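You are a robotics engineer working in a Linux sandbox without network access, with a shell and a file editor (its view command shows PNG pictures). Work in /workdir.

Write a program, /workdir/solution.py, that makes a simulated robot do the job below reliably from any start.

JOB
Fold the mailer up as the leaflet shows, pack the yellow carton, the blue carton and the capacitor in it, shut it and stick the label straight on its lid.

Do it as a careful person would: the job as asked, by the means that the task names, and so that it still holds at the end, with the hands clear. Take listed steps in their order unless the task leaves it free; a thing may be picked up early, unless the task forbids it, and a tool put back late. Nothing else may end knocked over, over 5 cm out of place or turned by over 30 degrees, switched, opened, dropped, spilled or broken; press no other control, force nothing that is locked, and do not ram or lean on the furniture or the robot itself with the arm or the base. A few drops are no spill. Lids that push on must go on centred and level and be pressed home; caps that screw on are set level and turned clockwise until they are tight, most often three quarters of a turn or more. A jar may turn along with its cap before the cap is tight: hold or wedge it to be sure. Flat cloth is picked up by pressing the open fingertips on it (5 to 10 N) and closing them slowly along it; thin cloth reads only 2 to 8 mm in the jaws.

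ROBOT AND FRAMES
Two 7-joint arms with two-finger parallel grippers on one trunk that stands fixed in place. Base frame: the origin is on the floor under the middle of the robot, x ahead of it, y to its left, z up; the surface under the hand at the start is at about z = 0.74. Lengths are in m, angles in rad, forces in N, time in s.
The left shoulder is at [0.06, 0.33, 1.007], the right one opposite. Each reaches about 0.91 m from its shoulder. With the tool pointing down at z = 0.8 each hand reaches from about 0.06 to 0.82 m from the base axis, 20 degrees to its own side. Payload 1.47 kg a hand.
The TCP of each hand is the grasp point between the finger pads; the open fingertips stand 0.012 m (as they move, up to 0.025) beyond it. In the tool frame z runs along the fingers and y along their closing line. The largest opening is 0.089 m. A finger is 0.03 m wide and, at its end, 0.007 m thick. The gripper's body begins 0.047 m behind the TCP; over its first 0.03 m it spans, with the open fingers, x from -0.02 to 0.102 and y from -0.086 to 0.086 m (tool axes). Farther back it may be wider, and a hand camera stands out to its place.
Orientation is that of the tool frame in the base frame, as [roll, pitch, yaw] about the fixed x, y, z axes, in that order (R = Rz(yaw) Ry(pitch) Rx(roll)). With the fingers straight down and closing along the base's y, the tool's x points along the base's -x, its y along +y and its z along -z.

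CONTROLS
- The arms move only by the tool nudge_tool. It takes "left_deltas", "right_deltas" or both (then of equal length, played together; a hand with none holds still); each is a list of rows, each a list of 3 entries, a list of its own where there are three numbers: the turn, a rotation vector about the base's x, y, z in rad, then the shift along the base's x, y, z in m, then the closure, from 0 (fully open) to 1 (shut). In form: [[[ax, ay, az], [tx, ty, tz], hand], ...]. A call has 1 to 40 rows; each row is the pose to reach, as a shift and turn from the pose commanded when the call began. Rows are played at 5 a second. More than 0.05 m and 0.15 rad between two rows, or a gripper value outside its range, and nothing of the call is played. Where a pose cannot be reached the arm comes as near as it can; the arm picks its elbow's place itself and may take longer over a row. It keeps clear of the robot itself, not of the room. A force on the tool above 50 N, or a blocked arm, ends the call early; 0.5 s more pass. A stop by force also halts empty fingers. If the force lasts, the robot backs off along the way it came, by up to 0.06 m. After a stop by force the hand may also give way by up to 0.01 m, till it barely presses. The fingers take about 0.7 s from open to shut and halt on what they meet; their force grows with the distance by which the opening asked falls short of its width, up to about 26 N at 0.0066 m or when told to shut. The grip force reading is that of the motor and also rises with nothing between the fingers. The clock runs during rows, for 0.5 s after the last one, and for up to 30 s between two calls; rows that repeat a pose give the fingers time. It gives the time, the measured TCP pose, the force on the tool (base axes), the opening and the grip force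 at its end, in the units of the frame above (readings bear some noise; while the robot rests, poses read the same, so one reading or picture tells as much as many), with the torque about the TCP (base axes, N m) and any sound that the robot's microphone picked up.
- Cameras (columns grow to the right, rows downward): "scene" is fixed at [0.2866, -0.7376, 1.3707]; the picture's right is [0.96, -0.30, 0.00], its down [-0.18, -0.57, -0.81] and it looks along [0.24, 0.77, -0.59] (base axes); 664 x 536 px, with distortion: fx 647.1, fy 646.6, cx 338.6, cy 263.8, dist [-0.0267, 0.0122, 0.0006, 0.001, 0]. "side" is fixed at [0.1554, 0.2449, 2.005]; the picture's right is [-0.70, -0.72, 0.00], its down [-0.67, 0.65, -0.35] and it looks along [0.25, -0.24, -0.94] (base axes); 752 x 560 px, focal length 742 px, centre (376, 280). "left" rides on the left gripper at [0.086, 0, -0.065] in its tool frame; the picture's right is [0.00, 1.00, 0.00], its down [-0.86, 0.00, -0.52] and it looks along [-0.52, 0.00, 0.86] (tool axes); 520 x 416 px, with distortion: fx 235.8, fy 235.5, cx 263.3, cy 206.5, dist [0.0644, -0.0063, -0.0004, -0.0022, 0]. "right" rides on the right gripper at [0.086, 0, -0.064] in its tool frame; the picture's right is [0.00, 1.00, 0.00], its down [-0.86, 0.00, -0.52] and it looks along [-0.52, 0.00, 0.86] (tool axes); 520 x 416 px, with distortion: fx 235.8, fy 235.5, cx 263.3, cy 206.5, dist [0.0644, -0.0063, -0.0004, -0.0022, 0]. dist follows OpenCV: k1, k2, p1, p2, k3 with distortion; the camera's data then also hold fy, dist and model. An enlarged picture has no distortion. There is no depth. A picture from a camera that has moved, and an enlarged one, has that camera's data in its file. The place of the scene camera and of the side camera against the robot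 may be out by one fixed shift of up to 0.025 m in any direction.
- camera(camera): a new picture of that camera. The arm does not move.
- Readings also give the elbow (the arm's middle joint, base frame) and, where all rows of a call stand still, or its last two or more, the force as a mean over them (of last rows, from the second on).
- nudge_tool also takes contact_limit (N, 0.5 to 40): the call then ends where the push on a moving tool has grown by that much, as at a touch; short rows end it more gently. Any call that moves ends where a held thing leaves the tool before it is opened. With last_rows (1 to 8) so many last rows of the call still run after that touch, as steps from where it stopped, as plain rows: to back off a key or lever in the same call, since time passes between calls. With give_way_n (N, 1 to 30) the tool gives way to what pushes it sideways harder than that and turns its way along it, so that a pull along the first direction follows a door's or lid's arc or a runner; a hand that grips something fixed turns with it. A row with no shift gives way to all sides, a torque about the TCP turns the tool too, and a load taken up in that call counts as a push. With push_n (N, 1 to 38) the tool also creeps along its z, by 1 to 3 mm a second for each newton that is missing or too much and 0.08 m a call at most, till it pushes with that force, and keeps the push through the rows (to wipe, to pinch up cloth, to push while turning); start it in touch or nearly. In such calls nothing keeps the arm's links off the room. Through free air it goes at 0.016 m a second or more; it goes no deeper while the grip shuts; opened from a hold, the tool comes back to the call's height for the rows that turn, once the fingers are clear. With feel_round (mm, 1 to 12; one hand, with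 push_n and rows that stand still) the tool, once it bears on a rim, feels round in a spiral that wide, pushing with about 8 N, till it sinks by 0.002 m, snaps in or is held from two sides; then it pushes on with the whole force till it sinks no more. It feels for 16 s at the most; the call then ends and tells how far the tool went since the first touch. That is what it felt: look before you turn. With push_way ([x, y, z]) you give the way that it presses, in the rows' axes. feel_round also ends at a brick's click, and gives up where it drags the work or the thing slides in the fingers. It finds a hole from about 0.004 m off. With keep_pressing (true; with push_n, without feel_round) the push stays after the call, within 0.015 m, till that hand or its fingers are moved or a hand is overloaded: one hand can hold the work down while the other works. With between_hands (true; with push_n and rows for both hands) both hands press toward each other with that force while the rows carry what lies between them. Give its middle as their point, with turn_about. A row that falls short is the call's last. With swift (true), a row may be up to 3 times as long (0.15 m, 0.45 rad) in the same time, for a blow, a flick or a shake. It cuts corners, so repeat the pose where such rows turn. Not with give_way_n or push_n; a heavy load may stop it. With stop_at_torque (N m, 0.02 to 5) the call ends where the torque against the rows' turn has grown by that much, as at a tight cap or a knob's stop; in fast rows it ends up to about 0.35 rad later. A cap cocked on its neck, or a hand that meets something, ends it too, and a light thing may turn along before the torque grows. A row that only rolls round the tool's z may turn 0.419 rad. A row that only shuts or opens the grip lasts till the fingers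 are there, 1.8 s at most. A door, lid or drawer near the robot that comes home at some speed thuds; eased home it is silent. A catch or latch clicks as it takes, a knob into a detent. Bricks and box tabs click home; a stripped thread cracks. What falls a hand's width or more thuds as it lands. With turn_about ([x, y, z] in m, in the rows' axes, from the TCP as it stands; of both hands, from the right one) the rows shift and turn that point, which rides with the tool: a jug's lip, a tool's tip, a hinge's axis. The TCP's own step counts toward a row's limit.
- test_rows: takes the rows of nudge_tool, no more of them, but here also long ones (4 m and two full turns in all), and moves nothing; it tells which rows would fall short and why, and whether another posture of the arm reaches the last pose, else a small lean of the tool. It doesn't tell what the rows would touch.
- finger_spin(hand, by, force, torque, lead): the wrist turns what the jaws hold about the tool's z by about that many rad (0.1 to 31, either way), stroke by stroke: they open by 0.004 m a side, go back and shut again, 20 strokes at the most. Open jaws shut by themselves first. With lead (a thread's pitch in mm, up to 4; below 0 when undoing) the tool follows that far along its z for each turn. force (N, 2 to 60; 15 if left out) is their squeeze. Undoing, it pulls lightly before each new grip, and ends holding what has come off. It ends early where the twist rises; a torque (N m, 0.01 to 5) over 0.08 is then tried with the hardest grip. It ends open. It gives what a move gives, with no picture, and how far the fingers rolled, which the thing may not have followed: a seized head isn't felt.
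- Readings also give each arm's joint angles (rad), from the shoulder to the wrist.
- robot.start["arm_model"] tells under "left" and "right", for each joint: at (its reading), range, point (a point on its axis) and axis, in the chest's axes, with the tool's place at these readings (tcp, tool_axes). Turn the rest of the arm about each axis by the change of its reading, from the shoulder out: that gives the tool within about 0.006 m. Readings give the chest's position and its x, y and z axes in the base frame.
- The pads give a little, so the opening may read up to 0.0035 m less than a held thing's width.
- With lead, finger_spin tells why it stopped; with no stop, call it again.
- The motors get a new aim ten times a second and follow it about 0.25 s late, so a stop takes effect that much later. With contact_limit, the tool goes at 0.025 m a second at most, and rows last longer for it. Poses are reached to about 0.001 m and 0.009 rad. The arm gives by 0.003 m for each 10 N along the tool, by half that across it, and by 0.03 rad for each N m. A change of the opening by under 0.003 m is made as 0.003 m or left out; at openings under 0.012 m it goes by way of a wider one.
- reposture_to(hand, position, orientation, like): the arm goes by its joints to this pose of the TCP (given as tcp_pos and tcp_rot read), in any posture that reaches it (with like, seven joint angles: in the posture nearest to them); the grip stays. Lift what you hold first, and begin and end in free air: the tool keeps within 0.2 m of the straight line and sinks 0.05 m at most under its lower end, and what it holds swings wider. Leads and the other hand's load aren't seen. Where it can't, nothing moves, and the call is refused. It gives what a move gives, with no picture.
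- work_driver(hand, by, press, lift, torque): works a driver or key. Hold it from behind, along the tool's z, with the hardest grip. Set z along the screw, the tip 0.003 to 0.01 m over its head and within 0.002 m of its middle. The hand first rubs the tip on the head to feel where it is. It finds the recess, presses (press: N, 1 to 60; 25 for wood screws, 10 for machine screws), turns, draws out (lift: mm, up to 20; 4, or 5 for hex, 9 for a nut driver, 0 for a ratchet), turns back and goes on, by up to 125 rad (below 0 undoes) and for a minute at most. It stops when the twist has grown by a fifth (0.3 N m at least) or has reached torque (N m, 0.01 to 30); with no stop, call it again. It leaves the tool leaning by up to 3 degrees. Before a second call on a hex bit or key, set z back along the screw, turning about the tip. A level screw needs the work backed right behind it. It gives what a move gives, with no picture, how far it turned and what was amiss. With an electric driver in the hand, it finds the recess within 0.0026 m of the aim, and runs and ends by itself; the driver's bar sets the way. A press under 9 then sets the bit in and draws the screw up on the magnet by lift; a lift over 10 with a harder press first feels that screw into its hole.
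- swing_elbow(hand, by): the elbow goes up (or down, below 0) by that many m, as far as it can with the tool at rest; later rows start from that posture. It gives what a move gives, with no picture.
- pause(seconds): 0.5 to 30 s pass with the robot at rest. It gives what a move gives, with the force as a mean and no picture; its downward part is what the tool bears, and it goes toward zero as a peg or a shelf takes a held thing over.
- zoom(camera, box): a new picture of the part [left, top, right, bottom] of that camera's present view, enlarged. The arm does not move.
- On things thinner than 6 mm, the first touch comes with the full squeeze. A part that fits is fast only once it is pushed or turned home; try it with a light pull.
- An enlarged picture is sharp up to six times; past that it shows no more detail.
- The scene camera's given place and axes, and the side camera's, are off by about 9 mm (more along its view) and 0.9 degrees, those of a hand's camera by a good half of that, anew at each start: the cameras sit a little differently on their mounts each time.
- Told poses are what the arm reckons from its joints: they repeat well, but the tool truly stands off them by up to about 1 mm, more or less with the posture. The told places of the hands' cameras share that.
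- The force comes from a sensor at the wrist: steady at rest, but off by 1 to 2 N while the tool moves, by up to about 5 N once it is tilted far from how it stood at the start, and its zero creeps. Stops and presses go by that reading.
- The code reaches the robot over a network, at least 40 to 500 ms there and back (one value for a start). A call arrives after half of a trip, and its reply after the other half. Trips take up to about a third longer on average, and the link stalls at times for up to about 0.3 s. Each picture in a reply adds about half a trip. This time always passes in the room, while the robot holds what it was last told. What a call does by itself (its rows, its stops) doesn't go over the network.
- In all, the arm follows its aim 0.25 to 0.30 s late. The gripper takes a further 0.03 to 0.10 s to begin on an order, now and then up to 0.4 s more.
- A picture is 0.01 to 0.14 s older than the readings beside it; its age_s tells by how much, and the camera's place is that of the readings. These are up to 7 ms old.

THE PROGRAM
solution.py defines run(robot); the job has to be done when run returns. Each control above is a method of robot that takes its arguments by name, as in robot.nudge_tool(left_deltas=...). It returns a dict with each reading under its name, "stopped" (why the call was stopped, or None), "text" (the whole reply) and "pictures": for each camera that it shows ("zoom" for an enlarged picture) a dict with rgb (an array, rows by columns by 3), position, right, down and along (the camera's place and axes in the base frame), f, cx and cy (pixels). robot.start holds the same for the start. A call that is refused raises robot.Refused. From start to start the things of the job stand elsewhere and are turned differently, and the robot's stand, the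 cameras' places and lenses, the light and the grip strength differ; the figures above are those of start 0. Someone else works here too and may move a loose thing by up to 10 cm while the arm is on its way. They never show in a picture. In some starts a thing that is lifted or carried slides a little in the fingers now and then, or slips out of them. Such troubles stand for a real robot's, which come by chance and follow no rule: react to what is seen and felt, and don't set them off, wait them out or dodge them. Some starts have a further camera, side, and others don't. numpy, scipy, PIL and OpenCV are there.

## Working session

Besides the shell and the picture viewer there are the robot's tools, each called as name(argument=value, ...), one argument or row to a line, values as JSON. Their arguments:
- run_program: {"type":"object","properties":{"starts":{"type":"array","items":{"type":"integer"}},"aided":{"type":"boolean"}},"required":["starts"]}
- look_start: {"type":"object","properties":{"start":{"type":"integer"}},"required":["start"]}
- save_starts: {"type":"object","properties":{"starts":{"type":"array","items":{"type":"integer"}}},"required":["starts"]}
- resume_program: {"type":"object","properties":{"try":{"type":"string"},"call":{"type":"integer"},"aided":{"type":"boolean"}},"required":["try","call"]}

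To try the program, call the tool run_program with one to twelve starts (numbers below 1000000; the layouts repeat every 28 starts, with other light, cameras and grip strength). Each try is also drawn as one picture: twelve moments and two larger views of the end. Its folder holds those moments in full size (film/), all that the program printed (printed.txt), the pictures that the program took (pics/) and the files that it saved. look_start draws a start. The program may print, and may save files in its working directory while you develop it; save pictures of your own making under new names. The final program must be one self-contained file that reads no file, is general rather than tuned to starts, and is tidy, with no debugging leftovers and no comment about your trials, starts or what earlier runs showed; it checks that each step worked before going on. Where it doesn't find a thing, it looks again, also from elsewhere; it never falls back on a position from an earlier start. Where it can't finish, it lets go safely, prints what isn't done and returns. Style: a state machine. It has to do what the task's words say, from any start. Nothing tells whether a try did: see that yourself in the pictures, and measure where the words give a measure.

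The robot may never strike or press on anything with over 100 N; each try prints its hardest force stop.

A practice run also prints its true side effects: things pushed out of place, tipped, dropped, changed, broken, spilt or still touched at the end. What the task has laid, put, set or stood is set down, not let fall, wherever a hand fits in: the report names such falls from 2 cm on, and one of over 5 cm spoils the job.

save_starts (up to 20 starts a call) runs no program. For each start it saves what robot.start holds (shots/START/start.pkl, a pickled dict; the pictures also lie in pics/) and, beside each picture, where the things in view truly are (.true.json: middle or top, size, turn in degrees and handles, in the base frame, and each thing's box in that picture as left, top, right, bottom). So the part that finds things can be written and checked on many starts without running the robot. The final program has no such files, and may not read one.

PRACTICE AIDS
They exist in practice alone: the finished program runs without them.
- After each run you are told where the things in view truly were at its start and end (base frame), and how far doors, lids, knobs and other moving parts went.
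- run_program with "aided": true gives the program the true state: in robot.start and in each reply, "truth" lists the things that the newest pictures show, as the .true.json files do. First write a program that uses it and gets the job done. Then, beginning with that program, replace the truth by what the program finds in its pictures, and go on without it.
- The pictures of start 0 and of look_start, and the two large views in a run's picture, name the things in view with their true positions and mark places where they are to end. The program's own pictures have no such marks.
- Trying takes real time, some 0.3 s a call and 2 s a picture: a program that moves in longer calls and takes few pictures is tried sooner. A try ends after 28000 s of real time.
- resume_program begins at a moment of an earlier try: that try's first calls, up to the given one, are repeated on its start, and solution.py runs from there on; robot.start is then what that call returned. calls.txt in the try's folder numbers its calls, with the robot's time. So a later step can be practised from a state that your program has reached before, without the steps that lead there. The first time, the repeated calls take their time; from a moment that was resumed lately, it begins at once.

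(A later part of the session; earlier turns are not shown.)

View /workdir/v/a.png

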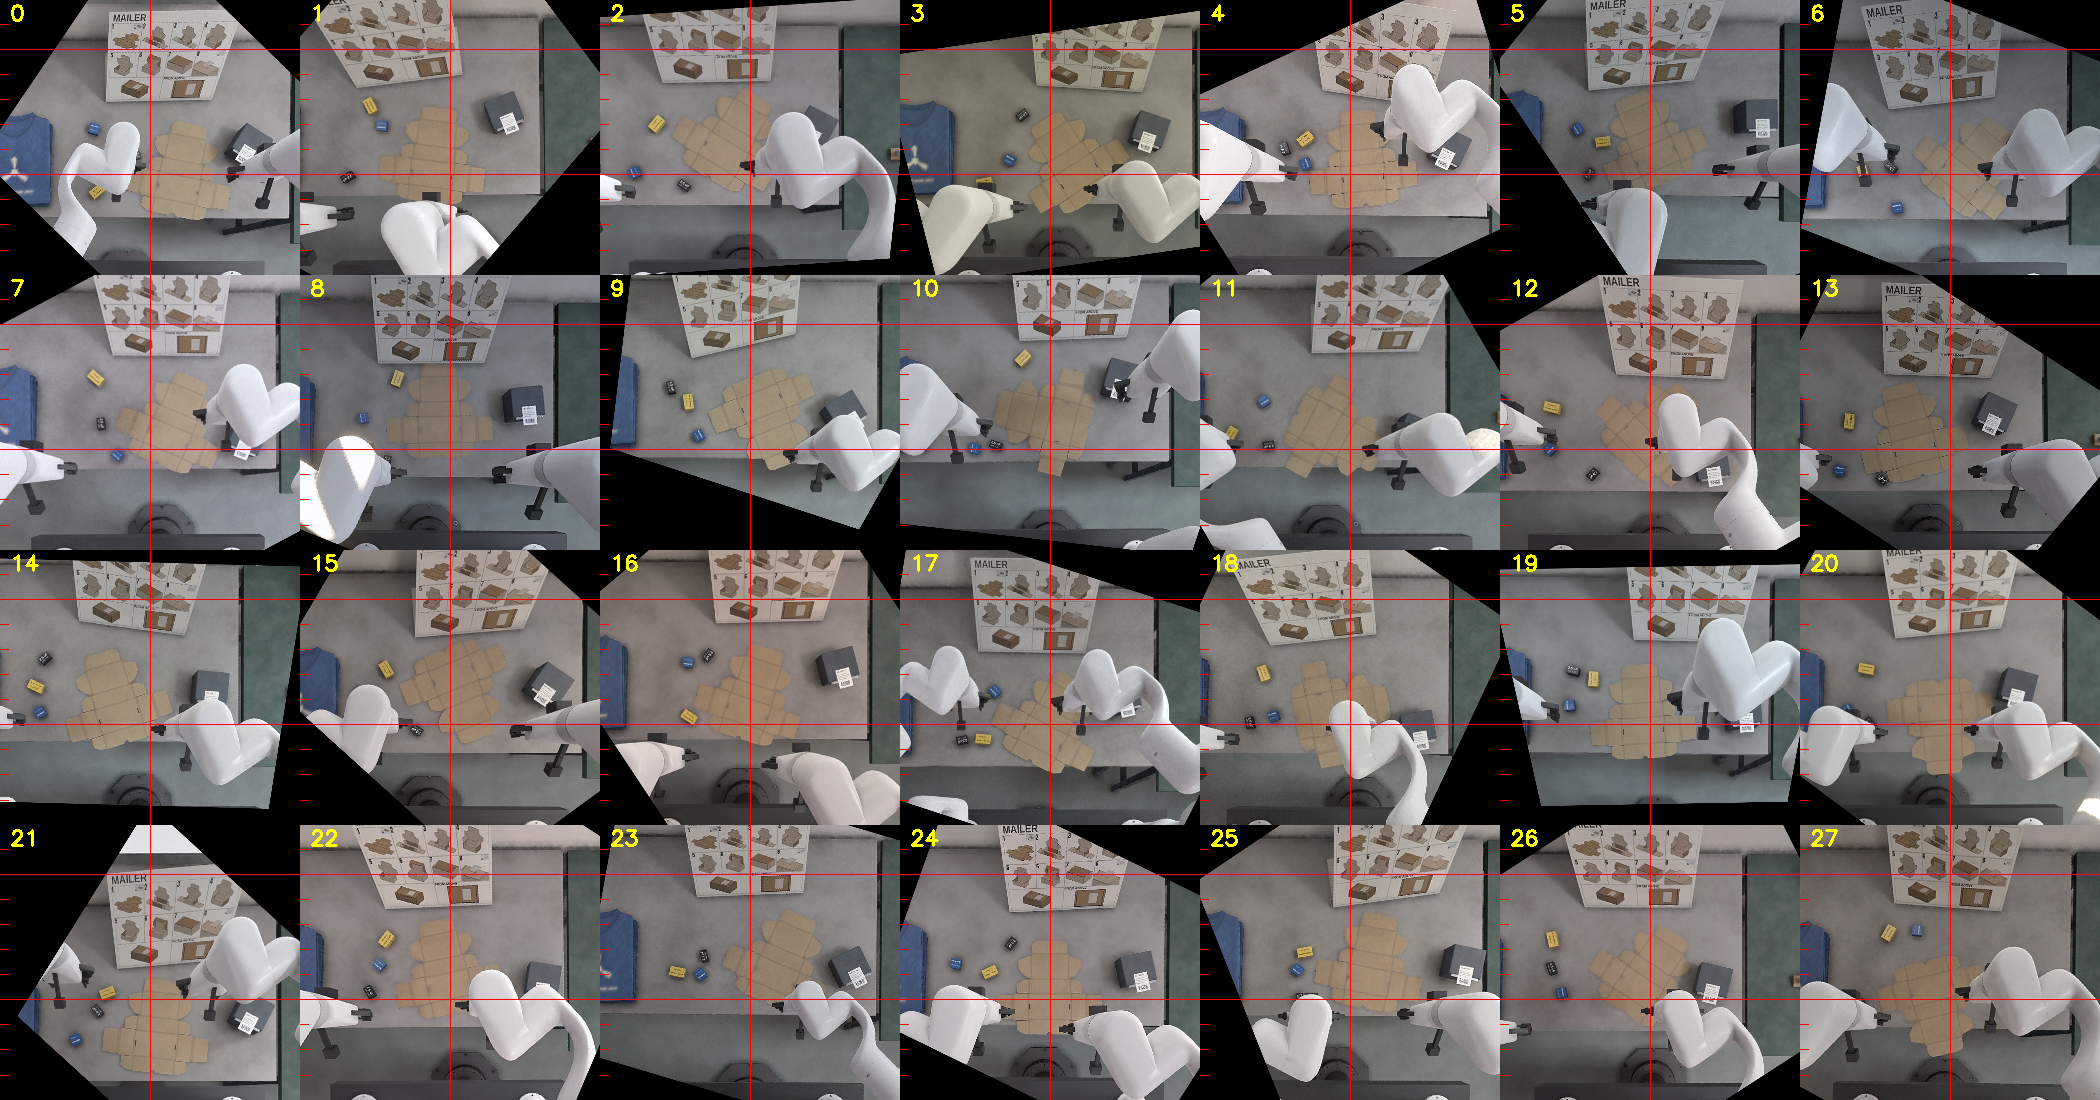

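```bash
cd /workdir && ls && ls dev runs && cat dev/lib1.py
```

```text
dev
pics
runs
shots
solution.py
start0
v
dev:
kin.py
lib0.py
lib1.py
mk.sh
mont.py
show.sh
vis.py

runs:
003_start0
004_start0
005_start0
006_start24
007_start24
008_start24
009_start24
010_start24
011_start24
012_start24
013_start24
014_start24
015_start24
016_start24
017_start24
018_start24
import numpy as np, time, pickle
from scipy.spatial.transform import Rotation as Rot
LOG=open('log.txt','w')
def log(*a):
    print(*[np.round(x,4).tolist() if isinstance(x,np.ndarray) else x for x in a],file=LOG,flush=True)
def rpy(r): return Rot.from_euler('xyz', r).as_matrix()
def rv(v): return Rot.from_rotvec(v).as_matrix()
def logR(R): return Rot.from_matrix(R).as_rotvec()
D=np.radians
def Rz(a): return rv([0,0,a])
def Ry(a): return rv([0,a,0])
def Rx(a): return rv([a,0,0])
HANDS=('left','right')
def tiplen(g):
    gap=0.089*(1-g)
    s=np.clip((gap/2-0.00897)/0.055,-1,1)
    return 0.055*np.sqrt(1-s*s)-0.0299
def tool(az,lean=0,toward=0):
    """camera azimuth az; body leans by lean toward azimuth 'toward' (deg, work frame)"""
    R=Rz(D(az))@np.diag([1.,-1,-1])
    return rv(D(lean)*np.array([-np.sin(D(toward)),np.cos(D(toward)),0]))@R
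class Bot:
    def __init__(s, robot):
        s.r = robot; s.last = robot.start
        s.p={}; s.R={}; s.g={}
        for h in HANDS:
            s.sync(h); s.g[h] = float(np.clip(1-s.last[h+'_finger_gap']/0.0888,0,1))
        s.O=np.zeros(3); s.F=np.eye(3); s.parts={}
    def frame(s,x,y,yaw): s.O=np.array([x,y,0.74]); s.F=Rz(yaw)
    def sync(s,h):
        s.p[h]=np.array(s.last[h+'_tcp_pos']); s.R[h]=rpy(s.last[h+'_tcp_rot'])
    def pose(s,uvz,R,g=1,off=(0,0,0)):
        R=s.F@R
        return s.O+s.F@np.array(uvz)/1000-R@(np.array(off)/1000+[0,0,tiplen(g)]),R,g
    def tip(s,h,cmd=False):
        p=np.array(s.last[h+'_tcp_pos']); R=rpy(s.last[h+'_tcp_rot']); g=1-s.last[h+'_finger_gap']/0.089
        if cmd: p,R,g=s.p[h],s.R[h],s.g[h]
        return s.F.T@(p+R[:,2]*tiplen(g)-s.O)*1000
    def force(s,h): return s.F.T@np.array(s.last.get(h+'_mean force',s.last[h+'_force']))
    def st(s,tag=''):
        log(tag,'t',s.last['time'],*[x for h in HANDS for x in (h[0],s.tip(h).round(1),s.force(h).round(1))],(s.last['stopped'] or '')[:70], [l for l in s.last['text'].split('\n') if 'sound' in l or 'click' in l or 'short' in l] or '')
    def go(s, step=0.04, turn=0.14, hold=0, tag='', **kw):
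        tg={h:kw.pop(h) for h in HANDS if h in kw}
        tg={h:(v if isinstance(v,list) else [v]) for h,v in tg.items()}
        m=max(len(v) for v in tg.values())
        rows={h:[] for h in tg}; cur={h:(s.p[h],s.R[h],s.g[h]) for h in tg}
        for k in range(m):
            nx={h:v[min(k,len(v)-1)] for h,v in tg.items()}
            n=1
            for h,(p,R,g) in nx.items():
                n=max(n,int(np.ceil(np.linalg.norm(p-cur[h][0])/step-1e-6)),int(np.ceil(np.linalg.norm(logR(R@cur[h][1].T))/turn-1e-6)))
            for h,(p,R,g) in nx.items():
                p0,R0,g0=cur[h]; w=logR(R@R0.T)
                rows[h]+=[(p0+(p-p0)*i/n,rv(w*i/n)@R0,g) for i in range(1,n+1)]
            cur=nx
        for h in rows: rows[h]+=[rows[h][-1]]*hold
        N=len(rows[h])
        for k in range(0,N,40):
            a={h+'_deltas':[[logR(R@s.R[h].T).tolist(),(p-s.p[h]).tolist(),float(g)] for p,R,g in v[k:k+40]] for h,v in rows.items()}
            s.last=s.r.nudge_tool(**a,**kw)
            for h,v in rows.items():
                s.p[h],s.R[h],s.g[h]=v[k:k+40][-1]
                if s.last['stopped']: s.sync(h)
            if s.last['stopped']: break
        s.st(tag)
        return s.last
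    def shift(s,h,d): return s.p[h]+s.F@np.array(d)/1000,s.R[h],s.g[h]
    def turn_to(s,h,pose,j7=0):
        q=np.array(s.last[h+'_joint angles']); q[6]=j7
        s.last=s.r.reposture_to(hand=h,position=pose[0].tolist(),orientation=Rot.from_matrix(pose[1]).as_euler('xyz').tolist(),like=q.tolist())
        s.p[h],s.R[h]=pose[:2]; log('repost',h,s.last[h+'_joint angles'])
    def snap(s,tag='',cam='scene',at=(0,0,40),r=0.2):
        if cam in HANDS: z=s.r.camera(camera=cam)
        else:
            c=CAMS[cam] if cam in CAMS else s.r.camera(camera=cam)['pictures'][cam]; CAMS[cam]=c
            d=s.O+s.F@np.array(at)/1000-c['position']; zz=d@c['along']
            u,v=c['cx']+c['f']*(d@c['right'])/zz, c['cy']+c['f']*(d@c['down'])/zz; w=c['f']*r/zz; H,W=c['rgb'].shape[:2]
            z=s.r.zoom(camera=cam,box=[max(0,u-w),max(0,v-w*H/W),min(W,u+w),min(H,v+w*H/W)])
        if 'truth' in z: s.truth(z,tag)
        from PIL import Image
        s.n=getattr(s,'n',0)+1
        Image.fromarray(list(z['pictures'].values())[0]['rgb']).save('s%02d_%s.png'%(s.n,tag))
        return z
    def truth(s,z,tag=''):
        o=[]
        for t in z['truth']:
            if 'now' in t:
                if abs(t['now'])>0.5: o.append('%s=%.0f'%(t['name'][7:].replace('left ','L').replace('right ','R'),t['now']))
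            elif t['name']=='mailer': o.append('M%s y%.0f t%.0f'%((s.F.T@(np.array(t['centre'])-s.O)*1000).round(0),t['yaw'],t['tilt']))
        log('   TRUTH',tag,'; '.join(o))
CAMS={}
def true_frame(b,res=None):
    res=res or b.last
    m=[t for t in res['truth'] if t['name']=='mailer'][0]
    b.frame(*m['centre'][:2],D(m['yaw']))
def unwind(b,L=-200,R=200,azl=170,azr=10,v=0):
    P=b.pose
    b.go(left=P((L,v,280),tool(-90),0),right=P((R,v,280),tool(-90),0))
    b.go(left=[P((L,v,280),tool(a),0) for a in np.linspace(-90,azl,13)[1:]],right=[P((R,v,280),tool(a),0) for a in np.linspace(270,azr,13)[1:]],turn=0.41)
    log(b.last['left_joint angles'],b.last['right_joint angles'])
def resume(robot,x,y,yaw):
    b=Bot(robot); b.frame(x,y,D(yaw)); return b
def arc(h0,r,a0,a1,n,dirn):
    """points at radius r about hinge h0 (uvz), opening direction dirn (unit uv), angle from flat"""
    d=np.array([dirn[0],dirn[1],0.])
    return [np.array(h0)+r*(np.cos(D(a))*d+np.sin(D(a))*np.array([0,0,1.])) for a in np.linspace(a0,a1,n)]
def hold(b,h,n=15,tag='hold'):
    return b.go(**{h:b.shift(h,(0,0,0))},hold=5,push_n=n,push_way=[0,0,-1],keep_pressing=True,tag=tag)
```

View /workdir/start0/pics/000_scene.png

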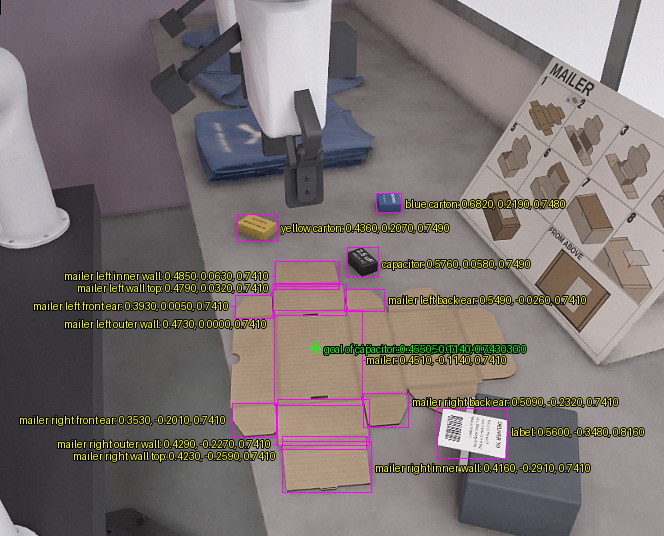

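```bash
cd /workdir && ls -t v | head -50; cat dev/vis.py; cat dev/kin.py; cat dev/show.sh dev/mk.sh dev/mont.py; cat solution.py | sed -n '110,200p'; cat shots/0/pics/000_scene.true.json 2>/dev/null | head -c 3000; ls shots/0 shots/0/pics
```

```text
a.png
leaf2.png
leaf.png
scenes24.png
scenes12.png
scenes0.png
import numpy as np, cv2, pickle, json, glob
def project(c,P):
    d=np.asarray(P,float)-c['position']; z=d@c['along']; x=d@c['right']/z; y=d@c['down']/z
    if 'dist' in c and c['dist'] is not None:
        k1,k2,p1,p2,k3=c['dist']; r2=x*x+y*y; s=1+k1*r2+k2*r2*r2+k3*r2**3
        x,y=x*s+2*p1*x*y+p2*(r2+2*x*x),y*s+p1*(r2+2*y*y)+2*p2*x*y
        z=np.where(r2>3,-1,z)
    return np.stack([c['cx']+c['f']*x,c['cy']+c.get('fy',c['f'])*y],-1),z
def ortho(c,x0,x1,y0,y1,res,z=0.74):
    X,Y=np.meshgrid(np.arange(x1,x0,-res),np.arange(y1,y0,-res),indexing='ij')
    uv,d=project(c,np.stack([X,Y,np.full_like(X,z)],-1)); uv[d<=0]=-10
    return cv2.remap(c['rgb'],uv[...,0].astype('f4'),uv[...,1].astype('f4'),cv2.INTER_LINEAR)
def start(s): return pickle.load(open(f'/workdir/shots/{s}/start.pkl','rb'))
def truth(s):
    T={}
    for f in glob.glob(f'/workdir/shots/{s}/pics/*.true.json'):
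        for t in json.load(open(f))['things']: T[t['name']]=t
    return T
import numpy as np, pickle
from scipy.spatial.transform import Rotation as Rot
def rv(v):
    v=np.asarray(v,float); a=np.linalg.norm(v)
    if a<1e-12: return np.eye(3)
    k=v/a; K=np.array([[0,-k[2],k[1]],[k[2],0,-k[0]],[-k[1],k[0],0]])
    return np.eye(3)+np.sin(a)*K+(1-np.cos(a))*K@K
def logR(R): return Rot.from_matrix(R).as_rotvec()
class Kin:
    def __init__(s,m,chest=(0,0,1.007)):
        s.q0=np.array(m['at']); s.lim=np.array(m['range']); s.P=np.array(m['point'])+chest
        s.A=np.array(m['axis']); s.A/=np.linalg.norm(s.A,axis=1)[:,None]
        s.tcp=np.array(m['tcp'])+chest; s.R0=Rot.from_matrix(np.array(m['tool_axes']).T).as_matrix()
    def fk(s,q):
        R=np.eye(3); t=np.zeros(3); P=[];A=[]
        for i in range(7):
            P.append(R@s.P[i]+t); A.append(R@s.A[i])
            Q=rv(s.A[i]*(q[i]-s.q0[i])); t=t+R@(s.P[i]-Q@s.P[i]); R=R@Q
        return R@s.tcp+t,R@s.R0,np.array(P),np.array(A)
    def ik(s,p,R,q,n=60,qn=None):
        q=np.array(q,float)
        for k in range(n):
            pp,RR,P,A=s.fk(q)
            e=np.r_[p-pp,0.3*logR(R@RR.T)]
            if np.linalg.norm(e)<1e-4 and (qn is None or k>15): return q,True
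            J=np.vstack([np.cross(A,pp-P).T,0.3*A.T])
            Jp=J.T@np.linalg.inv(J@J.T+1e-4*np.eye(6))
            d=Jp@e
            if qn is not None and k<n-10: d+=0.2*(np.eye(7)-Jp@J)@(qn-q)
            m=np.abs(d).max()
            if m>0.3: d*=0.3/m
            q=np.clip(q+d,s.lim[:,0],s.lim[:,1])
        return q,np.linalg.norm(e)<1e-3
if __name__=='__main__':
    d=pickle.load(open('shots/0/start.pkl','rb'))
    for h in ('left','right'):
        K=Kin(d['arm_model'][h]); p,R,P,A=K.fk(np.zeros(7)); print(h,p.round(4),R.round(2),P.round(4),A.round(2),sep='\n')
#!/bin/bash
cd /workdir; rm -f v/a.png; d=${RUN:-$(ls -d runs/* | tail -1)}; echo $d; tail -n ${3:-80} $d/log.txt; ls $d/s[0-9]*.png >/dev/null 2>&1 && python3 dev/mont.py v/a.png ${1:-4} ${2:-450} $d/s[0-9]*.png; date
#!/bin/bash
# mk.sh : solution.py = lib1 + stdin
cat /workdir/dev/lib1.py - > /workdir/solution.py
#!/usr/bin/env python3
"""mont.py out cols width files..."""
import sys
from PIL import Image, ImageDraw
out,cols,w=sys.argv[1],int(sys.argv[2]),int(sys.argv[3]); fs=sys.argv[4:]
ims=[Image.open(f).convert('RGB') for f in fs]
h=max(int(i.size[1]*w/i.size[0]) for i in ims)
rows=(len(ims)+cols-1)//cols
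W=Image.new('RGB',(cols*w,rows*h))
for k,(i,f) in enumerate(zip(ims,fs)):
    j=i.resize((w,int(i.size[1]*w/i.size[0])),Image.LANCZOS)
    d=ImageDraw.Draw(j); n=f.split('/')[-1][:-4]; d.rectangle([0,0,7*len(n),12],fill='black'); d.text((1,0),n,fill='yellow')
    W.paste(j,((k%cols)*w,(k//cols)*h))
W.save(out)
    b=resume(robot,0.465,-0.006,-87); P=b.pose
    def look(tag): b.truth(b.last,tag)
    b.snap('a','right')
    R=tool(0)
    b.go(right=[P((35,-110,40),R,0.0,(0,44,0)) if (R@[0,44,0])[1]<0 else P((35,-110,40),R,0.0,(0,-44,0)),P((35,-110,80),R,0),P((35,-110,80),R,1),P((35,-110,35),R,1)])
    def at(a,r=45):
        n=np.array([0,-np.sin(D(a)),-np.cos(D(a))])
        return P(np.array((35,-51.6-r*np.cos(D(a))-6.5,1.5+r*np.sin(D(a))))+1.5*n,R)
    def cyc(a,wait,tag):
        b.go(right=[at(95),at(115),at(a)],step=0.015); look('in '+tag)
        if wait: b.last=robot.pause(seconds=wait); b.st('waited')
        b.go(right=[at(115),at(95),P((35,-95,35),R)],hold=3,step=0.015); look('out '+tag)
    for k in range(3): cyc(130,0,'c%d'%k)
    cyc(130,10,'10s'); cyc(130,30,'30s')
    rows=[at(95)]
    for k in range(8): rows+=[at(130),at(100)]
    b.go(right=rows+[P((35,-95,35),R)],hold=3,step=0.02); look('8 cycles')
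{"time_s": 0.0, "things": [{"name": "mailer", "centre": [0.451, -0.114, 0.741], "size": [0.171, 0.103, 0.003], "yaw": -101.0, "tilt": 0, "foot_top_z": [0.74, 0.743], "box": [274, 310, 362, 405]}, {"name": "yellow carton", "centre": [0.436, 0.207, 0.749], "size": [0.058, 0.036, 0.018], "yaw": 130.0, "tilt": 0, "foot_top_z": [0.74, 0.758], "box": [237, 214, 277, 241]}, {"name": "mailer inside", "top": [0.455, -0.114, 0.743], "size": [0.127, 0.076], "yaw": -101.0}, {"name": "blue carton", "centre": [0.682, 0.219, 0.748], "size": [0.04, 0.04, 0.017], "yaw": -104.0, "tilt": 0, "foot_top_z": [0.74, 0.757], "box": [376, 193, 401, 212]}, {"name": "capacitor", "centre": [0.576, 0.058, 0.749], "size": [0.047, 0.03, 0.019], "yaw": -76.0, "tilt": 0, "foot_top_z": [0.74, 0.759], "box": [347, 247, 378, 277]}, {"name": "label", "centre": [0.56, -0.348, 0.816], "size": [0.05, 0.068, 0.0], "yaw": -121.0, "tilt": 0, "foot_top_z": [0.815, 0.816], "box": [437, 408, 507, 458]}, {"name": "mailer left inner wall", "centre": [0.485, 0.063, 0.741], "handles": [[0.489, 0.084, 0.741]], "moves": "turns", "axis": [0.98, -0.19, 0.0], "pivot": [0.48, 0.035, 0.741], "now": -0.0, "shut_open": [90.0, 0.0], "box": [275, 261, 339, 286]}, {"name": "mailer left wall top", "centre": [0.479, 0.032, 0.741], "moves": "turns", "axis": [0.98, -0.19, 0.0], "pivot": [0.478, 0.029, 0.741], "now": -0.0, "shut_open": [90.0, 0.0], "box": [275, 283, 339, 289]}, {"name": "mailer left front ear", "centre": [0.393, 0.005, 0.741], "handles": [[0.4, 0.021, 0.741]], "moves": "turns", "axis": [0.98, -0.19, 0.0], "pivot": [0.386, -0.017, 0.741], "now": -0.0, "shut_open": [90.0, 0.0], "box": [235, 295, 273, 318]}, {"name": "mailer left outer wall", "centre": [0.473, 0.0, 0.741], "moves": "turns", "axis": [0.98, -0.19, 0.0], "pivot":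 [0.467, -0.029, 0.741], "now": -0.0, "shut_open": [90.0, 0.0], "box": [273, 284, 346, 315]}, {"name": "mailer right outer wall", "centre": [0.429, -0.227, 0.741], "moves": "turns", "axis": [-0.98, 0.19, 0.0], "pivot": [0.434, -0.198, 0.741], "now": -0.0, "shut_open": [90.0, 0.0], "box": [277, 399, 369, 445]}, {"name": "mailer right wall top", "centre": [0.423, -0.259, 0.741], "moves": "turns", "axis": [-0.98, 0.19, 0.0], "pivot": [0.423, -0.256, 0.741], "now": -0.0, "shut_open": [90.0, 0.0], "box": [282, 436, 366, 449]}, {"name": "mailer right front ear", "centre": [0.353, -0.201, 0.741], "handles": [[0.353, -0.219, 0.741]], "moves": "turns", "axis": [-0.98, 0.19, 0.0], "pivot": [0.355, -0.179, 0.741], "now": -0.0, "shut_open": [90.0, 0.0], "box": [232, 403, 276, 437]}, {"name": "mailer right inner wall", "centre": [0.416, -0.291, 0.741], "handles": [[0.412, -0.312, 0.741]], "moves": "turns", "axis": [-0.98, 0.19, 0.0], "pivot": [0.422, -0.262, 0.741], "now": -0.0, "shut_open": [90.0, 0.0], "box": [282, 441, 371, 492]}, {"name": "mailer right back ear", "centre": [0.509, -0.232, 0.741], "handles": [[0.502, -0.248, 0.741]], "moves": "turns", "axis": [-0.98, 0.19, 0.0], "pivot":shots/0:
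pics
start.pkl

shots/0/pics:
000_left.json
000_left.png
000_left.true.json
000_right.json
000_right.png
000_right.true.json
000_scene.json
000_scene.png
000_scene.true.json
000_side.json
000_side.png
000_side.true.json
```

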